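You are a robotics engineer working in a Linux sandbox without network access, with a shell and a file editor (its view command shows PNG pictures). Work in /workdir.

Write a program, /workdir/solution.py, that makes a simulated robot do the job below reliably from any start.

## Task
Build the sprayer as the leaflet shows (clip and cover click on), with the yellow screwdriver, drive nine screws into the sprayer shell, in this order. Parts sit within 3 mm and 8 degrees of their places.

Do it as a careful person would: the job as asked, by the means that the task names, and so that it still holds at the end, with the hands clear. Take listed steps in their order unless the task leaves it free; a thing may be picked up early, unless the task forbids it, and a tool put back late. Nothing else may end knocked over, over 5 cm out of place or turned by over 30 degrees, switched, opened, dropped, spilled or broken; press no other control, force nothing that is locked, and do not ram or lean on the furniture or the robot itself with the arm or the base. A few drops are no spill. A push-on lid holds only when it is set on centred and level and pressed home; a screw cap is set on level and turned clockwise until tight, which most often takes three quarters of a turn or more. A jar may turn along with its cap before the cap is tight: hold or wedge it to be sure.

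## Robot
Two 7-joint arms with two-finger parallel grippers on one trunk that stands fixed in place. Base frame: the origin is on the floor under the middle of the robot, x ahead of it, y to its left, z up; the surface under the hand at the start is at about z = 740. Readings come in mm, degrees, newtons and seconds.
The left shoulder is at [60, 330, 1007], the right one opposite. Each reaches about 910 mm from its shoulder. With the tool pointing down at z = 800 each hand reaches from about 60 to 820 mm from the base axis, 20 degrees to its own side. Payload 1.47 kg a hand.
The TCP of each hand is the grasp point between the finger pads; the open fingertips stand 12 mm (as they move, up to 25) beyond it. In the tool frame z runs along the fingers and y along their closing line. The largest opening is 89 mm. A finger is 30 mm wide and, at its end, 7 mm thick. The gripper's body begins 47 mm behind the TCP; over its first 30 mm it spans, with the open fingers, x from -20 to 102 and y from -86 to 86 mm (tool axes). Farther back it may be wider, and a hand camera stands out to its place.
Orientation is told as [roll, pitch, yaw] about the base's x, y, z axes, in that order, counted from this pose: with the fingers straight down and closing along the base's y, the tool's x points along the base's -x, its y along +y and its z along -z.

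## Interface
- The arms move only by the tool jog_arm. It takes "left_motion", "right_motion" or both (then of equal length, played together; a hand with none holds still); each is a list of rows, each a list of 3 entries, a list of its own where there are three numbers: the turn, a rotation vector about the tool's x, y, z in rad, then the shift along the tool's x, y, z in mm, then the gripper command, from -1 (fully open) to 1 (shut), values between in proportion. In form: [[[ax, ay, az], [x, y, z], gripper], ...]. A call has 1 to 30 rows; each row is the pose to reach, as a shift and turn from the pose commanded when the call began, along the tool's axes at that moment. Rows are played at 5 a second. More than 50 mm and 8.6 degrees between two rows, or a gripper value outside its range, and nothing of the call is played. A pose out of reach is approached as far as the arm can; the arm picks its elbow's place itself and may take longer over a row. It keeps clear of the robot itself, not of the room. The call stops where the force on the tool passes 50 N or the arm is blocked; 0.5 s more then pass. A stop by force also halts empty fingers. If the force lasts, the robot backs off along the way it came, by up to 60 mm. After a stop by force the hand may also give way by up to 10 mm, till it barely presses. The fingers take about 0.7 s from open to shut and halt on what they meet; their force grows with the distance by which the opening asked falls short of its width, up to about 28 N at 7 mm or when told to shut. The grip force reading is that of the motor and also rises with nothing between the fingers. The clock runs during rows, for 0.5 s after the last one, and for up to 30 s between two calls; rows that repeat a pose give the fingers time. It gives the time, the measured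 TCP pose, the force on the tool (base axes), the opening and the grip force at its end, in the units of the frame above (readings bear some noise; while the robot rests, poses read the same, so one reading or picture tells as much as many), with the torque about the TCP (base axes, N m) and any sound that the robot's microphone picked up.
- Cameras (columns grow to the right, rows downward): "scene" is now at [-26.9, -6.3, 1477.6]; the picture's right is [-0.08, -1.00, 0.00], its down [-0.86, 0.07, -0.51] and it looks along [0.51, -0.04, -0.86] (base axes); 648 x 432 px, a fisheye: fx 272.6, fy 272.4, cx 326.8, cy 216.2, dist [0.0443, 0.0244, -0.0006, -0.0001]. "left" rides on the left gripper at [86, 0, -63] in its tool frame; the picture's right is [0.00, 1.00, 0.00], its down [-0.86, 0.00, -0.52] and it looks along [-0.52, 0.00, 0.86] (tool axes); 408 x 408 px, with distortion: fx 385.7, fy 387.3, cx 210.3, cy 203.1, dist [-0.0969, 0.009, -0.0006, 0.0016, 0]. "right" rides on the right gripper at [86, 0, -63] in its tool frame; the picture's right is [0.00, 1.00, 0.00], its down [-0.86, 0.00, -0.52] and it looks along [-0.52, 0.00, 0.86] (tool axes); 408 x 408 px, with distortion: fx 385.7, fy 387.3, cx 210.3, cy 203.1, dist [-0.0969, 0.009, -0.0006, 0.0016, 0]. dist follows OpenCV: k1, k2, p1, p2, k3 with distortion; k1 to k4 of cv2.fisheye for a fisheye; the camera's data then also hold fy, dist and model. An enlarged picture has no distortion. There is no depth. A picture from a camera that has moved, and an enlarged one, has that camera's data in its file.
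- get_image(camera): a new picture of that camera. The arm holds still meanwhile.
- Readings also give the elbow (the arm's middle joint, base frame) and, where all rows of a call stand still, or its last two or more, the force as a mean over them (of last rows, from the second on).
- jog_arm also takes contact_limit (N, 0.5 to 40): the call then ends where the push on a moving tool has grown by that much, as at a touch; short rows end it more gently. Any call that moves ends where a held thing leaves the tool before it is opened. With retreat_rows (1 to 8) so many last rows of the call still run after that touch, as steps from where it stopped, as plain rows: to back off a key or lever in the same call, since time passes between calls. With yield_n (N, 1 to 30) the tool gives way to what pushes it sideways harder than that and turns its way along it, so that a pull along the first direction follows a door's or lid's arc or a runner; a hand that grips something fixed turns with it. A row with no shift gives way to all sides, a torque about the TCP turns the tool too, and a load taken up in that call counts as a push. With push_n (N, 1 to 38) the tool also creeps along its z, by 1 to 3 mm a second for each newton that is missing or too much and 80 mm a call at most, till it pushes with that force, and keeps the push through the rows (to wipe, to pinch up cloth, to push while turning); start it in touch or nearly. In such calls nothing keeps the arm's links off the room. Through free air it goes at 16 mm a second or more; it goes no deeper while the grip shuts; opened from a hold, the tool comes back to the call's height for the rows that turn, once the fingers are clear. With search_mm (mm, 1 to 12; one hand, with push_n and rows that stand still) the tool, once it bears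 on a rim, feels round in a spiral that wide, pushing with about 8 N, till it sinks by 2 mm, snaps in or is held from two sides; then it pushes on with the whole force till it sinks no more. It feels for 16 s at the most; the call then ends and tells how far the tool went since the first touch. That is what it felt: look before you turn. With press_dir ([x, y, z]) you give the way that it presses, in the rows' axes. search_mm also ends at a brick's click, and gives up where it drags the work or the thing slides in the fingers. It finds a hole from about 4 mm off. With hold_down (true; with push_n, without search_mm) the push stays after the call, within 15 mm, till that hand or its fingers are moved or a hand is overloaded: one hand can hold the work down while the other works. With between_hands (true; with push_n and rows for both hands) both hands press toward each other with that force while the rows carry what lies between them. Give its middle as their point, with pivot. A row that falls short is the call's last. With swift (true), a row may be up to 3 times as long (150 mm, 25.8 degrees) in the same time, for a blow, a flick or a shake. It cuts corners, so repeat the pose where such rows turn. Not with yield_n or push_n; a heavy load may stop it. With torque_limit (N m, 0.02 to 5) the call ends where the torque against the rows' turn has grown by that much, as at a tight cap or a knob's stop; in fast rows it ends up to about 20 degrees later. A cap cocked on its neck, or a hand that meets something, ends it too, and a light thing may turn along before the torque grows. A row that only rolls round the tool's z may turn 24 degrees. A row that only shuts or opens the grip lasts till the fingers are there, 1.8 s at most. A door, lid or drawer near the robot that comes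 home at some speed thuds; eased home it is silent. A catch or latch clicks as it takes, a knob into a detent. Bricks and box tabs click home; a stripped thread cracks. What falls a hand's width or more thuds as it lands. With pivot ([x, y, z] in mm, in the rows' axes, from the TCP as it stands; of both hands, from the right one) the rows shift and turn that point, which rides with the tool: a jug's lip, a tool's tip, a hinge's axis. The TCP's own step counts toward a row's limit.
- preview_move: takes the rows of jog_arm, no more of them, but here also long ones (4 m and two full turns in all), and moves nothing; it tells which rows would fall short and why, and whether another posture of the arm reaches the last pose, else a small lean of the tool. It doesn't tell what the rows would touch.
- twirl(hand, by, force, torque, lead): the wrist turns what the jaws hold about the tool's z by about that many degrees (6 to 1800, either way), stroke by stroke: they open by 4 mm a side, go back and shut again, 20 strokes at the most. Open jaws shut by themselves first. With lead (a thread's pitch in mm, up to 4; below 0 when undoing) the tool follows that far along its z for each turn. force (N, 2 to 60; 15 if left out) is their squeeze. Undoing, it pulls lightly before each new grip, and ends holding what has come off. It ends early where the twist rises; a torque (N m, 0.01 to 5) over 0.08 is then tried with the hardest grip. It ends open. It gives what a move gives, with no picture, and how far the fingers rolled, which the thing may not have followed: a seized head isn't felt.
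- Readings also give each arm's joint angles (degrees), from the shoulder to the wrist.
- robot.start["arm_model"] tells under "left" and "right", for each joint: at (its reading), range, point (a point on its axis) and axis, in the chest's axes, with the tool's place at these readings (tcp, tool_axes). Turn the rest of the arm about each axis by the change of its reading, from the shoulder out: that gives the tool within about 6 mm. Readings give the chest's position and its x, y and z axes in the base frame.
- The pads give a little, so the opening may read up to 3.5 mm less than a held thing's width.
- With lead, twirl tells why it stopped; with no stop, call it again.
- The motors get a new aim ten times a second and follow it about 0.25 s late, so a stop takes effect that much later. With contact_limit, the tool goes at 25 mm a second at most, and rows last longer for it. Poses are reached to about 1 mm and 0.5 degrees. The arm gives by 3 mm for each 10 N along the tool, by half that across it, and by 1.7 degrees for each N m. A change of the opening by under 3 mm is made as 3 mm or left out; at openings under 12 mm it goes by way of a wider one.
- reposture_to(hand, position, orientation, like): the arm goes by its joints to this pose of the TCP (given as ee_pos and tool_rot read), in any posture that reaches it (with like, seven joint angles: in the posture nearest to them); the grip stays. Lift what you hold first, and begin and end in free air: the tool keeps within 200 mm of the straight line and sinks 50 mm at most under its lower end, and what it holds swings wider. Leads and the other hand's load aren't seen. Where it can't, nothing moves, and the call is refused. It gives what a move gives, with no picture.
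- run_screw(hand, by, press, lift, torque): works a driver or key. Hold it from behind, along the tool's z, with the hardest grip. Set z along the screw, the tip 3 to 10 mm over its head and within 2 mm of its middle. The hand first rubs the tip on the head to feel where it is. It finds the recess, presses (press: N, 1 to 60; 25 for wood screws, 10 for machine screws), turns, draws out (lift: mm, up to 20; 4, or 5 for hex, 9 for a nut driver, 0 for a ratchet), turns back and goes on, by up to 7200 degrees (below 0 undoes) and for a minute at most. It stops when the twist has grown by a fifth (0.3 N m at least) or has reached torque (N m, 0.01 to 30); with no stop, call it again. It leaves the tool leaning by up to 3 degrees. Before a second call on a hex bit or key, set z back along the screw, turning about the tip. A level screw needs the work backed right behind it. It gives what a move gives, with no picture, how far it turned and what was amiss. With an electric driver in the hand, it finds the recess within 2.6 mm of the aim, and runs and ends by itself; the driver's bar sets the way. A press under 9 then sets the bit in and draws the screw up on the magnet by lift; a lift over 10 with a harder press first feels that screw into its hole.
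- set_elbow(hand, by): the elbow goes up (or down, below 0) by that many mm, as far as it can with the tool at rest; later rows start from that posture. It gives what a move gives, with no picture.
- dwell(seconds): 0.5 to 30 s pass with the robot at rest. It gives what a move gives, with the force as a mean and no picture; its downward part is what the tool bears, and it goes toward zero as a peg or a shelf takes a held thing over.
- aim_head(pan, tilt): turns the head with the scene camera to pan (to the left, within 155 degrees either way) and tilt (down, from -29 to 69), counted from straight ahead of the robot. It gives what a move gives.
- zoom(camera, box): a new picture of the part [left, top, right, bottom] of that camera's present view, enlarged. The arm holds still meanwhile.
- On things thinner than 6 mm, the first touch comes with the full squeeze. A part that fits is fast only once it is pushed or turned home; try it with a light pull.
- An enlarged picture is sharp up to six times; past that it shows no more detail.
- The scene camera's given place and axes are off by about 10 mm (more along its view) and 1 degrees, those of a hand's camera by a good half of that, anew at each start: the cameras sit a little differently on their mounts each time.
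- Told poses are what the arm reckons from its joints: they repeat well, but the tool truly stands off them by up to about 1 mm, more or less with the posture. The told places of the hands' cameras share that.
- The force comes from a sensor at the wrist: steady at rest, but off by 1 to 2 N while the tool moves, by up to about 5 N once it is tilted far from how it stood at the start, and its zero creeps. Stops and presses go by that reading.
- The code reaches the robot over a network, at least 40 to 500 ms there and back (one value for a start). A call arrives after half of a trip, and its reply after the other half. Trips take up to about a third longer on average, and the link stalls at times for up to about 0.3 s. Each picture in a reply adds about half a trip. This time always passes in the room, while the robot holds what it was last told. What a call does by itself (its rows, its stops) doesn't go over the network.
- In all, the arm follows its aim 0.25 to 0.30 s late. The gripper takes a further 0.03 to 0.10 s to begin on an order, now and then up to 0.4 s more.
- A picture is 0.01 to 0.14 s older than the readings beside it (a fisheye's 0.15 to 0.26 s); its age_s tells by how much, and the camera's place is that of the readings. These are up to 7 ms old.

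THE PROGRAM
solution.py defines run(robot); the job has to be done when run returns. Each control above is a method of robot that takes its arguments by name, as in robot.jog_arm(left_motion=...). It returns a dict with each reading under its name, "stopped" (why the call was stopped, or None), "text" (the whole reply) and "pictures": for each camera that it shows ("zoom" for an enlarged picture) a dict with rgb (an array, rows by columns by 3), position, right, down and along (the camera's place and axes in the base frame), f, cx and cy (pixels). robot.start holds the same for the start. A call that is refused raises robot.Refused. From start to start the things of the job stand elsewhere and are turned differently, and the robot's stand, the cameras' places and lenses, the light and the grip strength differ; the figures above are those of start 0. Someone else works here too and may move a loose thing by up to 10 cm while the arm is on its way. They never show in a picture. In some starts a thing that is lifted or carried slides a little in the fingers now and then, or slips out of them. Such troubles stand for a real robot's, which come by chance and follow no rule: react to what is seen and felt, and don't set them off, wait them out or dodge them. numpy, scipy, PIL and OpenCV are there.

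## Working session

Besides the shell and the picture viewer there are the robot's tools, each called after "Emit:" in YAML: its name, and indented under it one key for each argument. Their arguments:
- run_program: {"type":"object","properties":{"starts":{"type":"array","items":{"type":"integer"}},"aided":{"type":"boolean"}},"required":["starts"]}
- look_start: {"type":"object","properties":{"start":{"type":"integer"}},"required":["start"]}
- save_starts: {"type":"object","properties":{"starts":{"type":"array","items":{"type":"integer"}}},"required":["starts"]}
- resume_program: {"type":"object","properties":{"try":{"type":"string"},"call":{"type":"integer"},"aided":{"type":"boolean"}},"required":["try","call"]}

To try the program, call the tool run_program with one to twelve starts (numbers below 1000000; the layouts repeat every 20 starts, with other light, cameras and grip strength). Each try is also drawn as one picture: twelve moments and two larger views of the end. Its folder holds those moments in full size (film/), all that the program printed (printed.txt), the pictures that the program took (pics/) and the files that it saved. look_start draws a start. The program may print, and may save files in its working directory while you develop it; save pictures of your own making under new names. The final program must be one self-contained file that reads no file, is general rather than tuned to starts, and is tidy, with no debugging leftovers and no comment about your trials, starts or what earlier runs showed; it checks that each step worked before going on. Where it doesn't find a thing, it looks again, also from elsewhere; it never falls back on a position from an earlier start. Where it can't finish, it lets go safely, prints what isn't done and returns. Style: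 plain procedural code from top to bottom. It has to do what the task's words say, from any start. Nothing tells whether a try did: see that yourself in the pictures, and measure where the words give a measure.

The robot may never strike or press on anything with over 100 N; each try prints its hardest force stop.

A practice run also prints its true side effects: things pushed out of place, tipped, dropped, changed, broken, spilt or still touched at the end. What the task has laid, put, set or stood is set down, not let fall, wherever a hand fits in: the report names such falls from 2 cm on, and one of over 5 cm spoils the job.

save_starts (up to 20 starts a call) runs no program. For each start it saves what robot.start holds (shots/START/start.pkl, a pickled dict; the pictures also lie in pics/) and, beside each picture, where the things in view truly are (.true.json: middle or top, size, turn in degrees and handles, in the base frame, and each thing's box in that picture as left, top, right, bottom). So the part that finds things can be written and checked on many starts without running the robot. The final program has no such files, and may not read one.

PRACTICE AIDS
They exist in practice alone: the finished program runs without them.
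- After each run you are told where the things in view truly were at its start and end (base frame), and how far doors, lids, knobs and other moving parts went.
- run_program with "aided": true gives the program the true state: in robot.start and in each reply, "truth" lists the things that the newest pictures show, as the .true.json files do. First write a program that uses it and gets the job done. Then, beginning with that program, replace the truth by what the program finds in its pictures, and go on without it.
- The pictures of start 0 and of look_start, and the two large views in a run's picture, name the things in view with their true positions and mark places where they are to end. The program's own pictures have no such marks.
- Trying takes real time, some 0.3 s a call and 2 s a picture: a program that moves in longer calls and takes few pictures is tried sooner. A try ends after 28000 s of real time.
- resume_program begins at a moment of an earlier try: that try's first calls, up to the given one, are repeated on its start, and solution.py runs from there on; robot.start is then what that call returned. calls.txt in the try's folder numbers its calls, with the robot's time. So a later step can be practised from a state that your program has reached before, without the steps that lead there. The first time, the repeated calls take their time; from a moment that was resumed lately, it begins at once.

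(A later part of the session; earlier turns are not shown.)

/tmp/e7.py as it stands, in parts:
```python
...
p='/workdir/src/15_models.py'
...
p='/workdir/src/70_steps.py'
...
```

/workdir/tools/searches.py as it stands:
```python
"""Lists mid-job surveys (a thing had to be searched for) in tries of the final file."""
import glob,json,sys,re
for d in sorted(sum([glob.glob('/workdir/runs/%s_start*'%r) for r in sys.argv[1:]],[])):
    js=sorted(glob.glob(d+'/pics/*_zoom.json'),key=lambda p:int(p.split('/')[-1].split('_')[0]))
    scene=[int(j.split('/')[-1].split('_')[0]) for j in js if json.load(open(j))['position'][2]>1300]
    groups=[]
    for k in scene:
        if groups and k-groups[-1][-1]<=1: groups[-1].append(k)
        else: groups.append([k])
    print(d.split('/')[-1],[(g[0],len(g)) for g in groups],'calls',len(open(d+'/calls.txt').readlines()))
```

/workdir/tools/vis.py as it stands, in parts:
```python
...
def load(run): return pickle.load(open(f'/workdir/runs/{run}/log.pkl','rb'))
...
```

Emit:
run_program:
  starts: [520,521,522,523,524,525,526,527,528,529]

```text
start 520: the program ran to its end; ended at 1316 s after 928 calls; force stops 0; side effects: none; picture: runs/073_start520/film.png
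truly, at the start (base frame, mm): pump motor middle [628.0, 226.0, 760.0], turned -107.0 degrees; pump head middle [517.0, 357.0, 753.0], turned 29.0 degrees; green circuit board middle [612.0, 91.0, 763.0], turned -96.0 degrees; line filter middle [562.0, 233.0, 758.0], turned -107.0 degrees; brass jet middle [554.0, 162.0, 755.0], turned 85.0 degrees; blue lamp board middle [547.0, 94.0, 761.0], turned -96.0 degrees; red contact middle [509.0, 192.0, 762.0], turned -96.0 degrees; black contact middle [459.0, 197.0, 762.0], turned -96.0 degrees; sprayer cell middle [489.0, 250.0, 757.0], turned -96.0 degrees; teal micro switch middle [400.0, -25.0, 750.0], turned 58.0 degrees; orange motor clip middle [373.0, 224.0, 746.0], turned 131.0 degrees; sprayer cover middle [447.0, -427.0, 753.0], turned -128.0 degrees; yellow screwdriver middle [699.0, -346.0, 757.0], turned -75.0 degrees; sprayer shell middle [553.0, -100.0, 771.0], turned -90.0 degrees; grey parts board middle [544.0, 166.0, 749.0], turned -96.0 degrees
truly, at the end (base frame, mm): pump motor middle [612.0, -23.0, 778.0], turned -62.0 degrees; pump head middle [612.0, -59.0, 778.0], turned -90.0 degrees; green circuit board middle [611.0, -98.0, 777.0], turned -90.0 degrees; line filter middle [613.0, -138.0, 778.0], turned -60.0 degrees; brass jet middle [613.0, -183.0, 778.0], turned 18.0 degrees; blue lamp board middle [613.0, -190.0, 781.0], turned -90.0 degrees; red contact middle [559.0, -25.0, 777.0], turned -90.0 degrees; black contact middle [487.0, -24.0, 777.0], turned -90.0 degrees; sprayer cell middle [524.0, -25.0, 780.0], turned -90.0 degrees; sprayer cover middle [553.0, -99.0, 791.0], turned -90.0 degrees; yellow screwdriver middle [699.0, -347.0, 757.0], turned -75.0 degrees; sprayer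 shell middle [553.0, -100.0, 771.0], turned -90.0 degrees

start 521: the program ran to its end; ended at 1496 s after 1002 calls; force stops 0; side effects: none; picture: runs/073_start521/film.png
truly, at the start (base frame, mm): pump motor middle [548.0, 293.0, 760.0], turned -93.0 degrees; pump head middle [345.0, 173.0, 757.0], turned -43.0 degrees; green circuit board middle [546.0, 157.0, 763.0], turned -90.0 degrees; line filter middle [481.0, 293.0, 758.0], turned -93.0 degrees; brass jet middle [481.0, 222.0, 755.0], turned 90.0 degrees; red contact middle [433.0, 247.0, 762.0], turned -90.0 degrees; sprayer cell middle [407.0, 303.0, 757.0], turned -90.0 degrees; teal micro switch middle [553.0, 366.0, 750.0], turned 71.0 degrees; orange motor clip middle [600.0, 334.0, 749.0], turned -18.0 degrees; sprayer cover middle [561.0, -424.0, 753.0], turned 78.0 degrees; yellow screwdriver middle [634.0, -293.0, 757.0], turned 89.0 degrees; sprayer shell middle [419.0, -39.0, 771.0], turned 148.0 degrees; grey parts board middle [470.0, 225.0, 749.0], turned -90.0 degrees; leaflet middle [756.0, 82.0, 873.0], turned -84.0 degrees; motor stock box middle [813.0, 460.0, 770.0], turned -88.0 degrees; motor stock box middle [808.0, 550.0, 770.0], turned -93.0 degrees
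truly, at the end (base frame, mm): pump motor middle [563.0, 27.0, 778.0], turned -81.0 degrees; line filter middle [563.0, -88.0, 778.0], turned -81.0 degrees; brass jet middle [563.0, -133.0, 778.0], turned -52.0 degrees; red contact middle [508.0, 26.0, 777.0], turned -90.0 degrees; sprayer cell middle [473.0, 26.0, 780.0], turned -90.0 degrees; teal micro switch middle [524.0, -13.0, 780.0], turned -90.0 degrees; orange motor clip middle [563.0, 27.0, 784.0], turned -91.0 degrees; sprayer cover middle [503.0, -49.0, 791.0], turned -90.0 degrees; yellow screwdriver middle [633.0, -294.0, 757.0], turned 89.0 degrees; sprayer shell middle [503.0, -50.0, 771.0], turned -90.0 degrees; grey parts board middle [470.0, 225.0, 749.0], turned -90.0 degrees

start 522: the program ran to its end; ended at 1236 s after 846 calls; force stops 0; side effects: none; picture: runs/073_start522/film.png
truly, at the start (base frame, mm): pump motor middle [619.0, 350.0, 760.0], turned -112.0 degrees; pump head middle [479.0, 284.0, 759.0], turned -44.0 degrees; green circuit board middle [579.0, 220.0, 763.0], turned -106.0 degrees; line filter middle [555.0, 369.0, 758.0], turned -112.0 degrees; brass jet middle [535.0, 301.0, 755.0], turned 74.0 degrees; blue lamp board middle [516.0, 234.0, 761.0], turned -106.0 degrees; red contact middle [496.0, 338.0, 762.0], turned -106.0 degrees; black contact middle [448.0, 352.0, 762.0], turned -106.0 degrees; sprayer cell middle [487.0, 399.0, 757.0], turned -106.0 degrees; orange motor clip middle [686.0, 45.0, 746.0], turned -121.0 degrees; sprayer cover middle [461.0, -274.0, 753.0], turned -131.0 degrees; yellow screwdriver middle [727.0, -186.0, 757.0], turned 41.0 degrees; sprayer shell middle [503.0, 0.0, 771.0], turned -90.0 degrees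; grey parts board middle [526.0, 306.0, 749.0], turned -106.0 degrees
truly, at the end (base frame, mm): pump motor middle [563.0, 77.0, 778.0], turned -76.0 degrees; pump head middle [563.0, 41.0, 778.0], turned -90.0 degrees; green circuit board middle [560.0, 3.0, 777.0], turned -90.0 degrees; line filter middle [563.0, -38.0, 778.0], turned -75.0 degrees; brass jet middle [563.0, -83.0, 778.0], turned -7.0 degrees; blue lamp board middle [563.0, -90.0, 781.0], turned -90.0 degrees; red contact middle [509.0, 75.0, 777.0], turned -90.0 degrees; black contact middle [438.0, 76.0, 777.0], turned -90.0 degrees; sprayer cell middle [474.0, 75.0, 780.0], turned -91.0 degrees; orange motor clip middle [563.0, 77.0, 784.0], turned 91.0 degrees; sprayer cover middle [503.0, 1.0, 791.0], turned -90.0 degrees; yellow screwdriver middle [727.0, -184.0, 757.0], turned 42.0 degrees; sprayer shell middle [503.0, 0.0, 771.0], turned -90.0 degrees; grey parts board middle [526.0, 306.0, 749.0], turned -106.0 degrees

start 523: the program ran to its end; ended at 1177 s after 798 calls; force stops 0; side effects: none; picture: runs/073_start523/film.png
truly, at the start (base frame, mm): pump motor middle [640.0, 192.0, 760.0], turned -104.0 degrees; pump head middle [695.0, 105.0, 756.0], turned -31.0 degrees; green circuit board middle [641.0, 56.0, 763.0], turned -89.0 degrees; line filter middle [573.0, 191.0, 758.0], turned -104.0 degrees; brass jet middle [574.0, 120.0, 755.0], turned 92.0 degrees; blue lamp board middle [576.0, 51.0, 761.0], turned -89.0 degrees; red contact middle [526.0, 144.0, 762.0], turned -89.0 degrees; black contact middle [476.0, 143.0, 762.0], turned -89.0 degrees; sprayer cell middle [499.0, 199.0, 757.0], turned -89.0 degrees; teal micro switch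 middle [394.0, -132.0, 750.0], turned -39.0 degrees; orange motor clip middle [388.0, -248.0, 746.0], turned 128.0 degrees; sprayer cover middle [546.0, -547.0, 753.0], turned -126.0 degrees; yellow screwdriver middle [472.0, -351.0, 763.0], turned -49.0 degrees; sprayer shell middle [553.0, -200.0, 771.0], turned -90.0 degrees; grey parts board middle [564.0, 122.0, 749.0], turned -89.0 degrees
truly, at the end (base frame, mm): pump motor middle [613.0, -123.0, 778.0], turned -30.0 degrees; pump head middle [613.0, -159.0, 778.0], turned -90.0 degrees; green circuit board middle [611.0, -197.0, 777.0], turned -90.0 degrees; line filter middle [613.0, -238.0, 778.0], turned -73.0 degrees; brass jet middle [612.0, -283.0, 778.0], turned -12.0 degrees; blue lamp board middle [613.0, -290.0, 781.0], turned -90.0 degrees; red contact middle [559.0, -125.0, 777.0], turned -90.0 degrees; black contact middle [487.0, -125.0, 777.0], turned -90.0 degrees; sprayer cell middle [524.0, -125.0, 780.0], turned -90.0 degrees; sprayer cover middle [553.0, -199.0, 791.0], turned -90.0 degrees; yellow screwdriver middle [473.0, -351.0, 763.0], turned -49.0 degrees; sprayer shell middle [553.0, -200.0, 771.0], turned -90.0 degrees

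start 524: the program ran to its end; ended at 1325 s after 865 calls; force stops 0; side effects: none; picture: runs/073_start524/film.png
truly, at the start (base frame, mm): pump motor middle [595.0, 175.0, 760.0], turned -102.0 degrees; pump head middle [402.0, 109.0, 759.0], turned 88.0 degrees; green circuit board middle [559.0, 43.0, 763.0], turned -105.0 degrees; line filter middle [530.0, 191.0, 758.0], turned -102.0 degrees; brass jet middle [512.0, 123.0, 755.0], turned 75.0 degrees; blue lamp board middle [495.0, 56.0, 761.0], turned -105.0 degrees; red contact middle [472.0, 159.0, 762.0], turned -105.0 degrees; black contact middle [424.0, 172.0, 762.0], turned -105.0 degrees; sprayer cell middle [461.0, 220.0, 757.0], turned -105.0 degrees; orange motor clip middle [360.0, -56.0, 746.0], turned -6.0 degrees; sprayer cover middle [461.0, -555.0, 753.0], turned -119.0 degrees; yellow screwdriver middle [369.0, -208.0, 763.0], turned -99.0 degrees; sprayer shell middle [503.0, -200.0, 771.0], turned -90.0 degrees; grey parts board middle [503.0, 128.0, 749.0], turned -105.0 degrees; leaflet middle [814.0, -64.0, 873.0], turned -77.0 degrees
truly, at the end (base frame, mm): pump motor middle [563.0, -123.0, 778.0], turned -64.0 degrees; pump head middle [563.0, -158.0, 778.0], turned -90.0 degrees; green circuit board middle [561.0, -197.0, 777.0], turned -90.0 degrees; line filter middle [562.0, -239.0, 778.0], turned -64.0 degrees; brass jet middle [563.0, -283.0, 778.0], turned 28.0 degrees; blue lamp board middle [563.0, -290.0, 781.0], turned -90.0 degrees; red contact middle [510.0, -124.0, 777.0], turned -90.0 degrees; black contact middle [438.0, -124.0, 777.0], turned -90.0 degrees; sprayer cell middle [474.0, -124.0, 780.0], turned -90.0 degrees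; sprayer cover middle [503.0, -199.0, 791.0], turned -90.0 degrees; yellow screwdriver middle [371.0, -208.0, 763.0], turned -99.0 degrees; sprayer shell middle [503.0, -199.0, 771.0], turned -90.0 degrees

start 525: the program ran to its end; ended at 999 s after 726 calls; force stops 0; side effects: none; picture: runs/073_start525/film.png
truly, at the start (base frame, mm): pump motor middle [561.0, 246.0, 760.0], turned -102.0 degrees; pump head middle [345.0, -143.0, 753.0], turned -61.0 degrees; green circuit board middle [556.0, 110.0, 763.0], turned -91.0 degrees; line filter middle [494.0, 247.0, 758.0], turned -102.0 degrees; brass jet middle [492.0, 176.0, 755.0], turned 90.0 degrees; blue lamp board middle [491.0, 107.0, 761.0], turned -91.0 degrees; red contact middle [445.0, 202.0, 762.0], turned -91.0 degrees; black contact middle [395.0, 203.0, 762.0], turned -91.0 degrees; sprayer cell middle [420.0, 258.0, 757.0], turned -91.0 degrees; teal micro switch middle [520.0, 346.0, 750.0], turned 57.0 degrees; orange motor clip middle [724.0, 124.0, 746.0], turned 31.0 degrees; sprayer cover middle [467.0, -398.0, 753.0], turned 61.0 degrees; yellow screwdriver middle [715.0, -334.0, 757.0], turned -26.0 degrees; sprayer shell middle [503.0, -100.0, 771.0], turned -90.0 degrees; grey parts board middle [482.0, 179.0, 749.0], turned -91.0 degrees
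truly, at the end (base frame, mm): pump motor middle [563.0, -24.0, 778.0], turned -76.0 degrees; green circuit board middle [561.0, -98.0, 777.0], turned -90.0 degrees; line filter middle [563.0, -138.0, 778.0], turned -77.0 degrees; brass jet middle [562.0, -184.0, 778.0], turned -9.0 degrees; blue lamp board middle [562.0, -190.0, 781.0], turned -90.0 degrees; red contact middle [508.0, -25.0, 777.0], turned -90.0 degrees; black contact middle [437.0, -25.0, 777.0], turned -90.0 degrees; sprayer cell middle [473.0, -25.0, 780.0], turned -90.0 degrees; teal micro switch middle [525.0, -63.0, 780.0], turned -90.0 degrees; orange motor clip middle [563.0, -23.0, 784.0], turned -90.0 degrees; sprayer cover middle [503.0, -99.0, 791.0], turned -90.0 degrees; yellow screwdriver middle [715.0, -336.0, 757.0], turned -27.0 degrees; sprayer shell middle [503.0, -100.0, 771.0], turned -90.0 degrees

start 526: the program ran to its end; ended at 1294 s after 783 calls; force stops 0; side effects: none; picture: runs/073_start526/film.png
truly, at the start (base frame, mm): pump motor middle [589.0, 219.0, 760.0], turned -89.0 degrees; pump head middle [559.0, 36.0, 759.0], turned -75.0 degrees; green circuit board middle [621.0, 87.0, 763.0], turned -75.0 degrees; line filter middle [524.0, 202.0, 758.0], turned -89.0 degrees; brass jet middle [542.0, 134.0, 755.0], turned 105.0 degrees; blue lamp board middle [559.0, 67.0, 761.0], turned -75.0 degrees; red contact middle [489.0, 146.0, 762.0], turned -75.0 degrees; black contact middle [441.0, 133.0, 762.0], turned -75.0 degrees; sprayer cell middle [450.0, 193.0, 757.0], turned -75.0 degrees; teal micro switch middle [709.0, 0.0, 750.0], turned -128.0 degrees; orange motor clip middle [699.0, -85.0, 746.0], turned -26.0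 degrees; sprayer cover middle [485.0, -540.0, 753.0], turned -81.0 degrees; yellow screwdriver middle [725.0, -263.0, 757.0], turned 49.0 degrees; sprayer shell middle [553.0, -150.0, 771.0], turned -90.0 degrees; grey parts board middle [531.0, 134.0, 749.0], turned -75.0 degrees
truly, at the end (base frame, mm): pump motor middle [613.0, -73.0, 778.0], turned -73.0 degrees; pump head middle [613.0, -108.0, 778.0], turned -90.0 degrees; green circuit board middle [610.0, -147.0, 777.0], turned -90.0 degrees; line filter middle [612.0, -189.0, 778.0], turned -72.0 degrees; brass jet middle [613.0, -233.0, 778.0], turned 14.0 degrees; blue lamp board middle [613.0, -240.0, 781.0], turned -90.0 degrees; red contact middle [559.0, -74.0, 777.0], turned -90.0 degrees; black contact middle [487.0, -74.0, 777.0], turned -90.0 degrees; sprayer cell middle [524.0, -74.0, 780.0], turned -90.0 degrees; teal micro switch middle [575.0, -112.0, 780.0], turned 90.0 degrees; orange motor clip middle [613.0, -73.0, 784.0], turned -90.0 degrees; sprayer cover middle [553.0, -149.0, 791.0], turned -90.0 degrees; yellow screwdriver middle [724.0, -262.0, 757.0], turned 50.0 degrees; sprayer shell middle [553.0, -149.0, 771.0], turned -90.0 degrees

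start 527: the program ran to its end; ended at 1204 s after 816 calls; force stops 0; side effects: none; picture: runs/073_start527/film.png
truly, at the start (base frame, mm): pump motor middle [625.0, 248.0, 760.0], turned -112.0 degrees; pump head middle [702.0, -37.0, 753.0], turned 45.0 degrees; green circuit board middle [595.0, 116.0, 763.0], turned -102.0 degrees; line filter middle [559.0, 262.0, 758.0], turned -112.0 degrees; brass jet middle [545.0, 192.0, 755.0], turned 79.0 degrees; blue lamp board middle [531.0, 125.0, 761.0], turned -102.0 degrees; red contact middle [503.0, 227.0, 762.0], turned -102.0 degrees; black contact middle [454.0, 237.0, 762.0], turned -102.0 degrees; sprayer cell middle [488.0, 287.0, 757.0], turned -102.0 degrees; teal micro switch middle [590.0, 243.0, 756.0], turned 79.0 degrees; orange motor clip middle [699.0, 65.0, 746.0], turned 28.0 degrees; sprayer cover middle [528.0, -515.0, 753.0], turned -41.0 degrees; yellow screwdriver middle [712.0, -224.0, 757.0], turned 170.0 degrees; sprayer shell middle [553.0, -100.0, 771.0], turned -90.0 degrees; grey parts board middle [535.0, 197.0, 749.0], turned -102.0 degrees
truly, at the end (base frame, mm): pump motor middle [613.0, -23.0, 778.0], turned -67.0 degrees; pump head middle [612.0, -58.0, 778.0], turned -90.0 degrees; green circuit board middle [610.0, -97.0, 777.0], turned -90.0 degrees; line filter middle [613.0, -138.0, 778.0], turned -61.0 degrees; brass jet middle [614.0, -184.0, 778.0], turned 18.0 degrees; blue lamp board middle [613.0, -190.0, 781.0], turned -90.0 degrees; red contact middle [558.0, -25.0, 777.0], turned -90.0 degrees; black contact middle [487.0, -25.0, 777.0], turned -90.0 degrees; sprayer cell middle [523.0, -25.0, 780.0], turned -90.0 degrees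; teal micro switch middle [574.0, -62.0, 780.0], turned 90.0 degrees; orange motor clip middle [613.0, -23.0, 784.0], turned -89.0 degrees; sprayer cover middle [553.0, -99.0, 791.0], turned -90.0 degrees; yellow screwdriver middle [714.0, -227.0, 757.0], turned 170.0 degrees; sprayer shell middle [553.0, -100.0, 771.0], turned -90.0 degrees

start 528: the program ran to its end; ended at 1467 s after 887 calls; force stops 0; side effects: none; picture: runs/073_start528/film.png
truly, at the start (base frame, mm): pump motor middle [660.0, 238.0, 760.0], turned -89.0 degrees; pump head middle [487.0, -29.0, 753.0], turned 141.0 degrees; green circuit board middle [687.0, 105.0, 763.0], turned -78.0 degrees; line filter middle [595.0, 224.0, 758.0], turned -89.0 degrees; brass jet middle [610.0, 154.0, 755.0], turned 103.0 degrees; blue lamp board middle [625.0, 87.0, 761.0], turned -78.0 degrees; red contact middle [558.0, 169.0, 762.0], turned -78.0 degrees; black contact middle [509.0, 158.0, 762.0], turned -78.0 degrees; sprayer cell middle [520.0, 218.0, 757.0], turned -78.0 degrees; teal micro switch middle [523.0, -125.0, 750.0], turned 107.0 degrees; orange motor clip middle [743.0, 67.0, 749.0], turned -37.0 degrees; sprayer cover middle [607.0, -462.0, 753.0], turned 21.0 degrees; yellow screwdriver middle [495.0, -233.0, 757.0], turned 31.0 degrees; sprayer shell middle [653.0, -150.0, 771.0], turned -90.0 degrees; grey parts board middle [599.0, 155.0, 749.0], turned -78.0 degrees
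truly, at the end (base frame, mm): pump motor middle [713.0, -73.0, 778.0], turned -81.0 degrees; green circuit board middle [710.0, -148.0, 777.0], turned -90.0 degrees; line filter middle [713.0, -189.0, 778.0], turned -80.0 degrees; brass jet middle [713.0, -234.0, 778.0], turned -35.0 degrees; blue lamp board middle [712.0, -240.0, 781.0], turned -90.0 degrees; red contact middle [658.0, -75.0, 777.0], turned -90.0 degrees; black contact middle [587.0, -74.0, 777.0], turned -90.0 degrees; sprayer cell middle [622.0, -74.0, 780.0], turned -90.0 degrees; orange motor clip middle [713.0, -73.0, 784.0], turned -90.0 degrees; sprayer cover middle [653.0, -150.0, 791.0], turned -90.0 degrees; yellow screwdriver middle [495.0, -232.0, 757.0], turned 31.0 degrees; sprayer shell middle [653.0, -150.0, 771.0], turned -90.0 degrees

start 529: the program ran to its end; ended at 1212 s after 793 calls; force stops 0; side effects: none; picture: runs/073_start529/film.png
truly, at the start (base frame, mm): pump motor middle [492.0, 348.0, 760.0], turned -97.0 degrees; pump head middle [366.0, 0.0, 753.0], turned -64.0 degrees; green circuit board middle [499.0, 212.0, 763.0], turned -86.0 degrees; line filter middle [426.0, 344.0, 758.0], turned -97.0 degrees; brass jet middle [430.0, 273.0, 755.0], turned 94.0 degrees; blue lamp board middle [434.0, 204.0, 761.0], turned -86.0 degrees; red contact middle [381.0, 295.0, 762.0], turned -86.0 degrees; black contact middle [331.0, 292.0, 762.0], turned -86.0 degrees; sprayer cell middle [351.0, 349.0, 757.0], turned -86.0 degrees; teal micro switch middle [648.0, 247.0, 750.0], turned -145.0 degrees; orange motor clip middle [339.0, 433.0, 746.0], turned -60.0 degrees; sprayer cover middle [439.0, -255.0, 753.0], turned -178.0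 degrees; yellow screwdriver middle [674.0, -54.0, 757.0], turned -23.0 degrees; sprayer shell middle [503.0, 0.0, 771.0], turned -90.0 degrees; grey parts board middle [419.0, 275.0, 749.0], turned -86.0 degrees
truly, at the end (base frame, mm): pump motor middle [563.0, 77.0, 778.0], turned -65.0 degrees; green circuit board middle [561.0, 2.0, 777.0], turned -90.0 degrees; line filter middle [563.0, -38.0, 778.0], turned -67.0 degrees; brass jet middle [564.0, -83.0, 778.0], turned 33.0 degrees; blue lamp board middle [563.0, -90.0, 781.0], turned -90.0 degrees; red contact middle [508.0, 75.0, 777.0], turned -90.0 degrees; black contact middle [437.0, 75.0, 777.0], turned -90.0 degrees; sprayer cell middle [473.0, 75.0, 780.0], turned -90.0 degrees; teal micro switch middle [525.0, 37.0, 780.0], turned 90.0 degrees; orange motor clip middle [563.0, 77.0, 784.0], turned -90.0 degrees; sprayer cover middle [503.0, 1.0, 791.0], turned -90.0 degrees; yellow screwdriver middle [673.0, -53.0, 757.0], turned -23.0 degrees; sprayer shell middle [503.0, 1.0, 771.0], turned -90.0 degrees; grey parts board middle [419.0, 275.0, 749.0], turned -86.0 degrees
```

```bash
cd /workdir && for d in runs/073_*; do echo $d $(wc -c < $d/printed.txt); cat $d/printed.txt; done; python tools/wells.py 073; python tools/searches.py 073
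```

```text
runs/073_start520 0
runs/073_start521 0
runs/073_start522 0
runs/073_start523 0
runs/073_start524 0
runs/073_start525 0
runs/073_start526 0
runs/073_start527 0
runs/073_start528 0
runs/073_start529 0
073_start520 [(8, 11), (94, 3), (98, 7)] calls 928
073_start521 [(9, 11), (96, 9), (106, 1)] calls 1002
073_start522 [(6, 11), (92, 10), (259, 10)] calls 846
073_start523 [(6, 11), (92, 8), (101, 2), (153, 10)] calls 798
073_start524 [(7, 11), (93, 6), (100, 4), (477, 10)] calls 865
073_start525 [(7, 11), (89, 10)] calls 726
073_start526 [(7, 11), (98, 4), (103, 6), (479, 10)] calls 783
073_start527 [(6, 11), (92, 7), (100, 3)] calls 816
073_start528 [(7, 11), (93, 3), (97, 7)] calls 887
073_start529 [(8, 11), (93, 10), (172, 10)] calls 793
```

View /tmp/m.png

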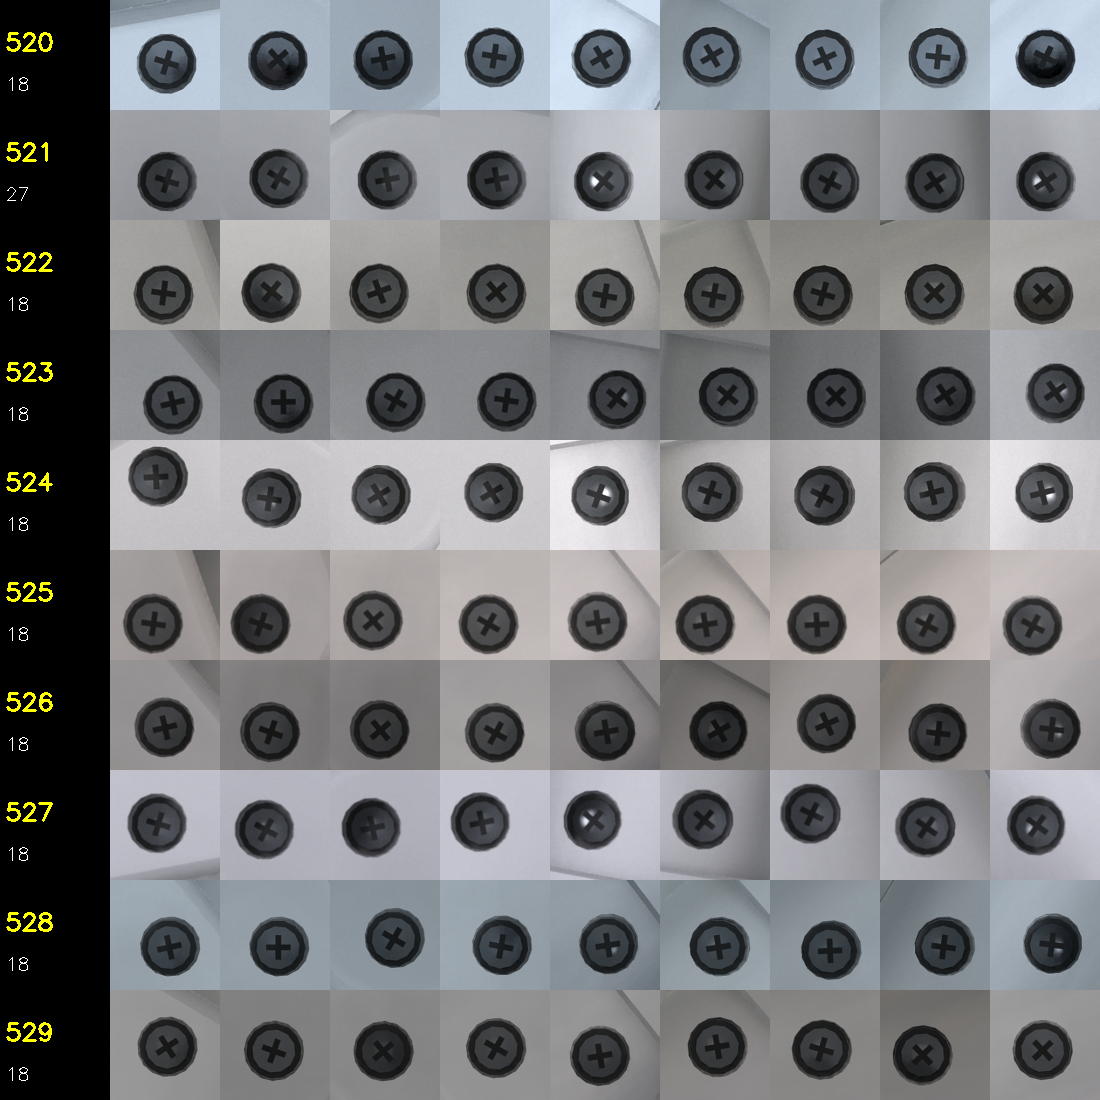

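View /tmp/n.png

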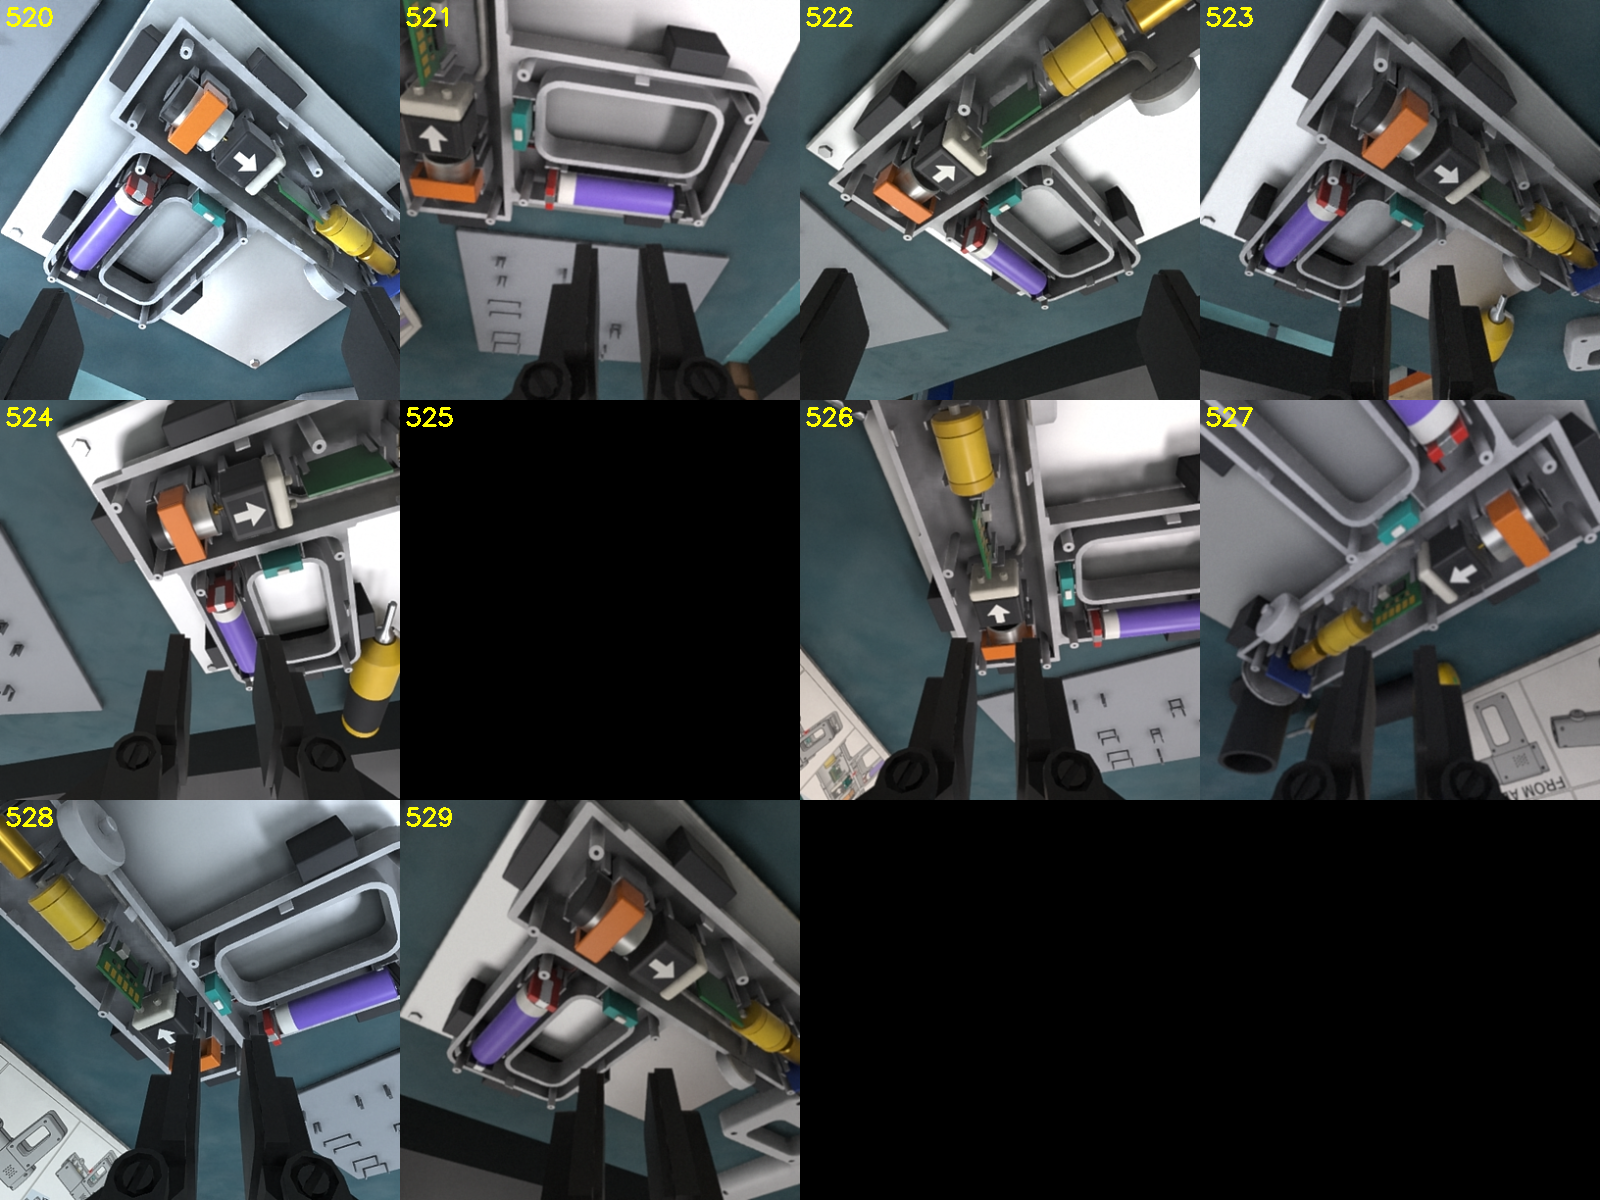

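```bash
cd /workdir && cat tools/wells.py; cat /tmp/k1.py; cat tools/strip.py; cat tools/pick.py; cat tools/searches.py
```

```text
"""Last nine well pictures of each try -> /tmp/m.png ; last open-shell overview -> /tmp/n.png"""
import cv2,glob,json,numpy as np,sys
ds=sorted(sum([glob.glob('/workdir/runs/%s_start*'%r) for r in sys.argv[1:]],[]))
rows=[]; inner=[]
for d in ds:
    js=sorted(glob.glob(d+'/pics/*_zoom.json'),key=lambda p:int(p.split('/')[-1].split('_')[0]))
    meta=[json.load(open(j)) for j in js]
    idx=[i for i,m in enumerate(meta) if m['f']>2000 and m['along'][2]<-0.93]
    ims=[]
    for i in idx[-9:]:
        im=cv2.imread(js[i].replace('.json','.png')); h=im.shape[0]
        ims.append(cv2.resize(im[h//4:3*h//4,h//4:3*h//4],(110,110),interpolation=cv2.INTER_AREA))
    while len(ims)<9: ims.append(np.zeros((110,110,3),np.uint8))
    lab=np.zeros((110,110,3),np.uint8); cv2.putText(lab,d.split('start')[-1],(5,50),0,0.8,(0,255,255),2); cv2.putText(lab,str(len(idx)),(5,90),0,0.6,(255,255,255),1)
    rows.append(np.hstack([lab]+ims))
    best=None
    for j,m in zip(js,meta):
        if m['position'][2]>1300 or m['f']>700: continue
        im=cv2.imread(j.replace('.json','.png')); hsv=cv2.cvtColor(im,cv2.COLOR_BGR2HSV)
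        H,S,V=cv2.split(hsv)
        cnt=[((H>a)&(H<b)&(S>110)&(V>50)).sum() for a,b in((123,140),(8,16),(19,28),(58,80))]
        if min(cnt)>60 and cnt[2]<0.03*H.size: best=im
    best=cv2.resize(best if best is not None else np.zeros((10,10,3),np.uint8),(400,400)); cv2.putText(best,d.split('start')[-1],(5,25),0,0.8,(0,255,255),2); inner.append(best)
cv2.imwrite('/tmp/m.png',np.vstack(rows))
while len(inner)%4: inner.append(inner[0]*0)
cv2.imwrite('/tmp/n.png',np.vstack([np.hstack(inner[k:k+4]) for k in range(0,len(inner),4)]))
import cv2,glob,numpy as np,sys
ims=[]
ds=sorted(sum([glob.glob('/workdir/runs/%s_start*'%r) for r in sys.argv[1:]],[]))
for d in ds:
    f=sorted(glob.glob(d+'/film/*.png'))
    if not f: continue
    im=cv2.imread(f[-1]); h,w=im.shape[:2]
    im=cv2.resize(im[int(h*.12):int(h*.68),int(w*.25):int(w*.85)],(260,162),interpolation=cv2.INTER_AREA)
    cv2.putText(im,d.split('/')[-1].replace('start',''),(2,14),0,0.5,(0,255,255),1,cv2.LINE_AA); ims.append(im)
while len(ims)%6: ims.append(ims[0]*0)
cv2.imwrite('/tmp/m.png',np.vstack([np.hstack(ims[k:k+6]) for k in range(0,len(ims),6)]))
"""strip.py RUNDIR from to [size cols]: hand-camera pictures in a range of numbers -> /tmp/m.png"""
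import glob,json,sys,cv2,numpy as np
args=sys.argv[1:]; ims=[]; size,cols=130,12
while args:
    d,a,b=args[:3]; args=args[3:]
    js=sorted(glob.glob('/workdir/runs/'+d+'/pics/*_zoom.json'),key=lambda p:int(p.split('/')[-1].split('_')[0]))
    for j in js:
        k=int(j.split('/')[-1].split('_')[0])
        if int(a)<=k<=int(b) and json.load(open(j))['position'][2]<1300:
            im=cv2.resize(cv2.imread(j.replace('.json','.png')),(size,size),interpolation=cv2.INTER_AREA)
            cv2.putText(im,d.split('start')[1]+':'+str(k),(2,12),0,0.42,(0,255,255),1,cv2.LINE_AA); ims.append(im)
    while len(ims)%cols: ims.append(ims[0]*0)
cv2.imwrite('/tmp/m.png',np.vstack([np.hstack(ims[k:k+cols]) for k in range(0,len(ims),cols)]))
"""pick.py RUNDIR size cols n n n ...: given pictures -> /tmp/m.png"""
import sys,cv2,numpy as np,glob
d,size,cols=sys.argv[1],int(sys.argv[2]),int(sys.argv[3]); ims=[]
for k in sys.argv[4:]:
    f=glob.glob('/workdir/runs/%s/pics/%03d_*.png'%(d,int(k)))[0]
    im=cv2.resize(cv2.imread(f),(size,size),interpolation=cv2.INTER_AREA)
    cv2.putText(im,k,(2,14),0,0.5,(0,255,255),1,cv2.LINE_AA); ims.append(im)
while len(ims)%cols: ims.append(ims[0]*0)
cv2.imwrite('/tmp/m.png',np.vstack([np.hstack(ims[k:k+cols]) for k in range(0,len(ims),cols)]))
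"""Lists mid-job surveys (a thing had to be searched for) in tries of the final file."""
import glob,json,sys,re
for d in sorted(sum([glob.glob('/workdir/runs/%s_start*'%r) for r in sys.argv[1:]],[])):
    js=sorted(glob.glob(d+'/pics/*_zoom.json'),key=lambda p:int(p.split('/')[-1].split('_')[0]))
    scene=[int(j.split('/')[-1].split('_')[0]) for j in js if json.load(open(j))['position'][2]>1300]
    groups=[]
    for k in scene:
        if groups and k-groups[-1][-1]<=1: groups[-1].append(k)
        else: groups.append([k])
    print(d.split('/')[-1],[(g[0],len(g)) for g in groups],'calls',len(open(d+'/calls.txt').readlines()))
```

```bash
cd /workdir && python /tmp/k1.py 073 && cp /tmp/m.png /tmp/end073.png && python tools/strip.py 073_start522 245 285 073_start523 140 180 073_start529 160 200 && cp /tmp/m.png /tmp/s1.png && python tools/strip.py 073_start524 460 500 073_start526 465 505 && cp /tmp/m.png /tmp/s2.png; ls runs/073_start525/pics/*.png | wc -l; ls runs/073_start525/film
```

```text
317
00_0s.png
01_37s.png
02_83s.png
03_109s.png
04_159s.png
05_231s.png
06_325s.png
07_453s.png
08_623s.png
09_732s.png
10_858s.png
11_999s.png
```

View /tmp/end073.png

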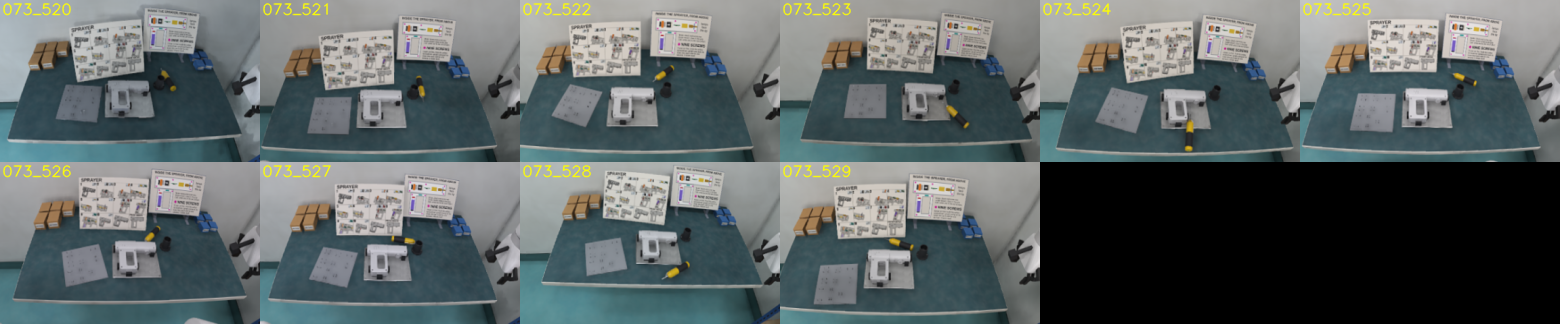

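View /tmp/s1.png

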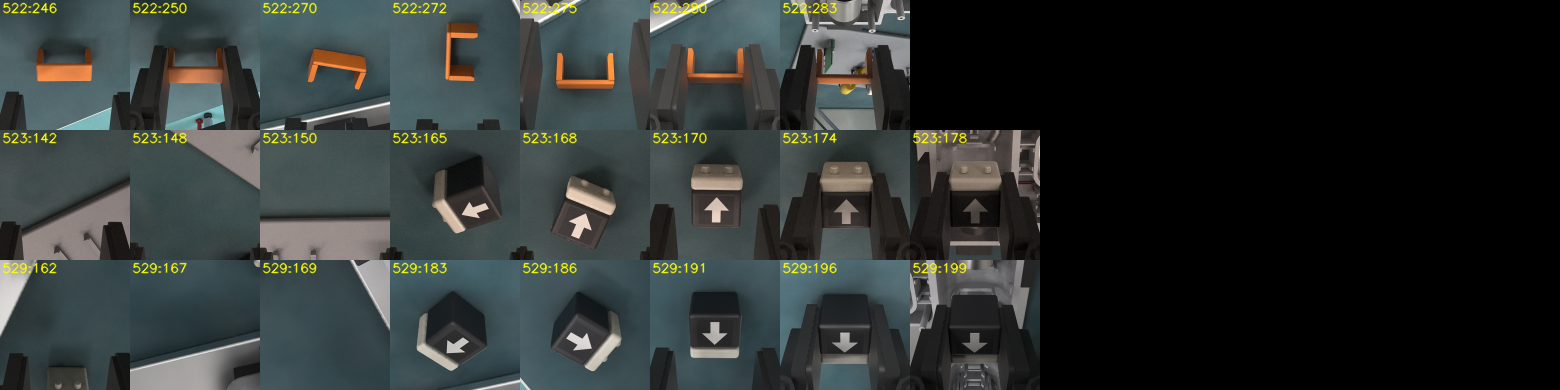

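View /tmp/s2.png

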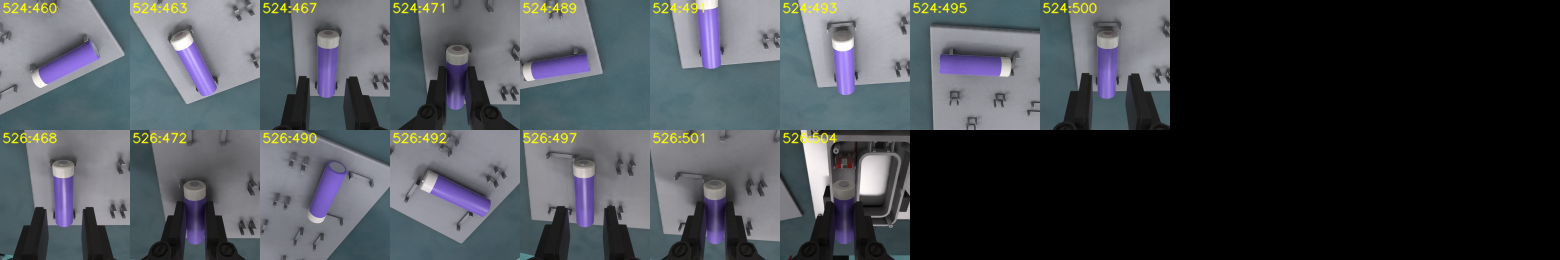

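```bash
cd /workdir && ls runs/073_start522; sed -n 1,5p runs/073_start522/calls.txt | cut -c1-250; for d in runs/073_*; do echo $d $(grep -ciE "thud|left the|leaves|slip|crack" $d/calls.txt); done; python - <<'E'
import cv2,glob,json,numpy as np
d='/workdir/runs/073_start525'
js=sorted(glob.glob(d+'/pics/*_zoom.json'),key=lambda p:int(p.split('/')[-1].split('_')[0]))
out=[]
for j in js:
    m=json.load(open(j))
    if m['position'][2]>1300: continue
    im=cv2.imread(j.replace('.json','.png')); H,S,V=cv2.split(cv2.cvtColor(im,cv2.COLOR_BGR2HSV))
    cnt=[int(((H>a)&(H<b)&(S>80)&(V>50)).sum()) for a,b in((123,140),(4,16))]
    if min(cnt)>60: out.append((int(j.split('/')[-1].split('_')[0]),round(m['f']),cnt))
print(out)
E
```

```text
calls.txt
film
film.png
pics
printed.txt
solution.py
1 3.1 s jog_arm
2 6.2 s jog_arm
3 7.3 s aim_head
4 7.5 s get_image
5 7.7 s zoom
runs/073_start520 0
runs/073_start521 0
runs/073_start522 0
runs/073_start523 0
runs/073_start524 0
runs/073_start525 0
runs/073_start526 0
runs/073_start527 0
runs/073_start528 0
runs/073_start529 0
[(222, 363, [501, 6597]), (456, 712, [8568, 275]), (457, 363, [2323, 3417]), (460, 397, [3365, 3448]), (486, 1325, [1151, 339]), (487, 363, [4825, 2198]), (490, 363, [983, 2048]), (494, 363, [3345, 1713]), (497, 376, [2526, 2369]), (503, 392, [691, 1334]), (506, 363, [139, 1656]), (509, 363, [1163, 554]), (513, 372, [374, 493]), (516, 397, [1351, 292]), (525, 400, [3884, 1779]), (528, 363, [3251, 310]), (530, 1184, [10991, 10490]), (531, 363, [1553, 2511]), (534, 396, [3061, 3800]), (537, 398, [3459, 3450]), (539, 712, [8616, 273]), (540, 363, [2329, 3398]), (543, 363, [1122, 2002]), (547, 363, [3395, 5051]), (549, 773, [1634, 2717]), (552, 924, [10470, 803]), (554, 976, [3487, 6182]), (555, 886, [2453, 2168]), (594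, 971, [2495, 3318]), (598, 651, [2958, 7160])]
```

```bash
cd /workdir && python tools/pick.py 073_start525 330 4 525 528 531 534 537 540 543 547
```

```text
(no output)
```

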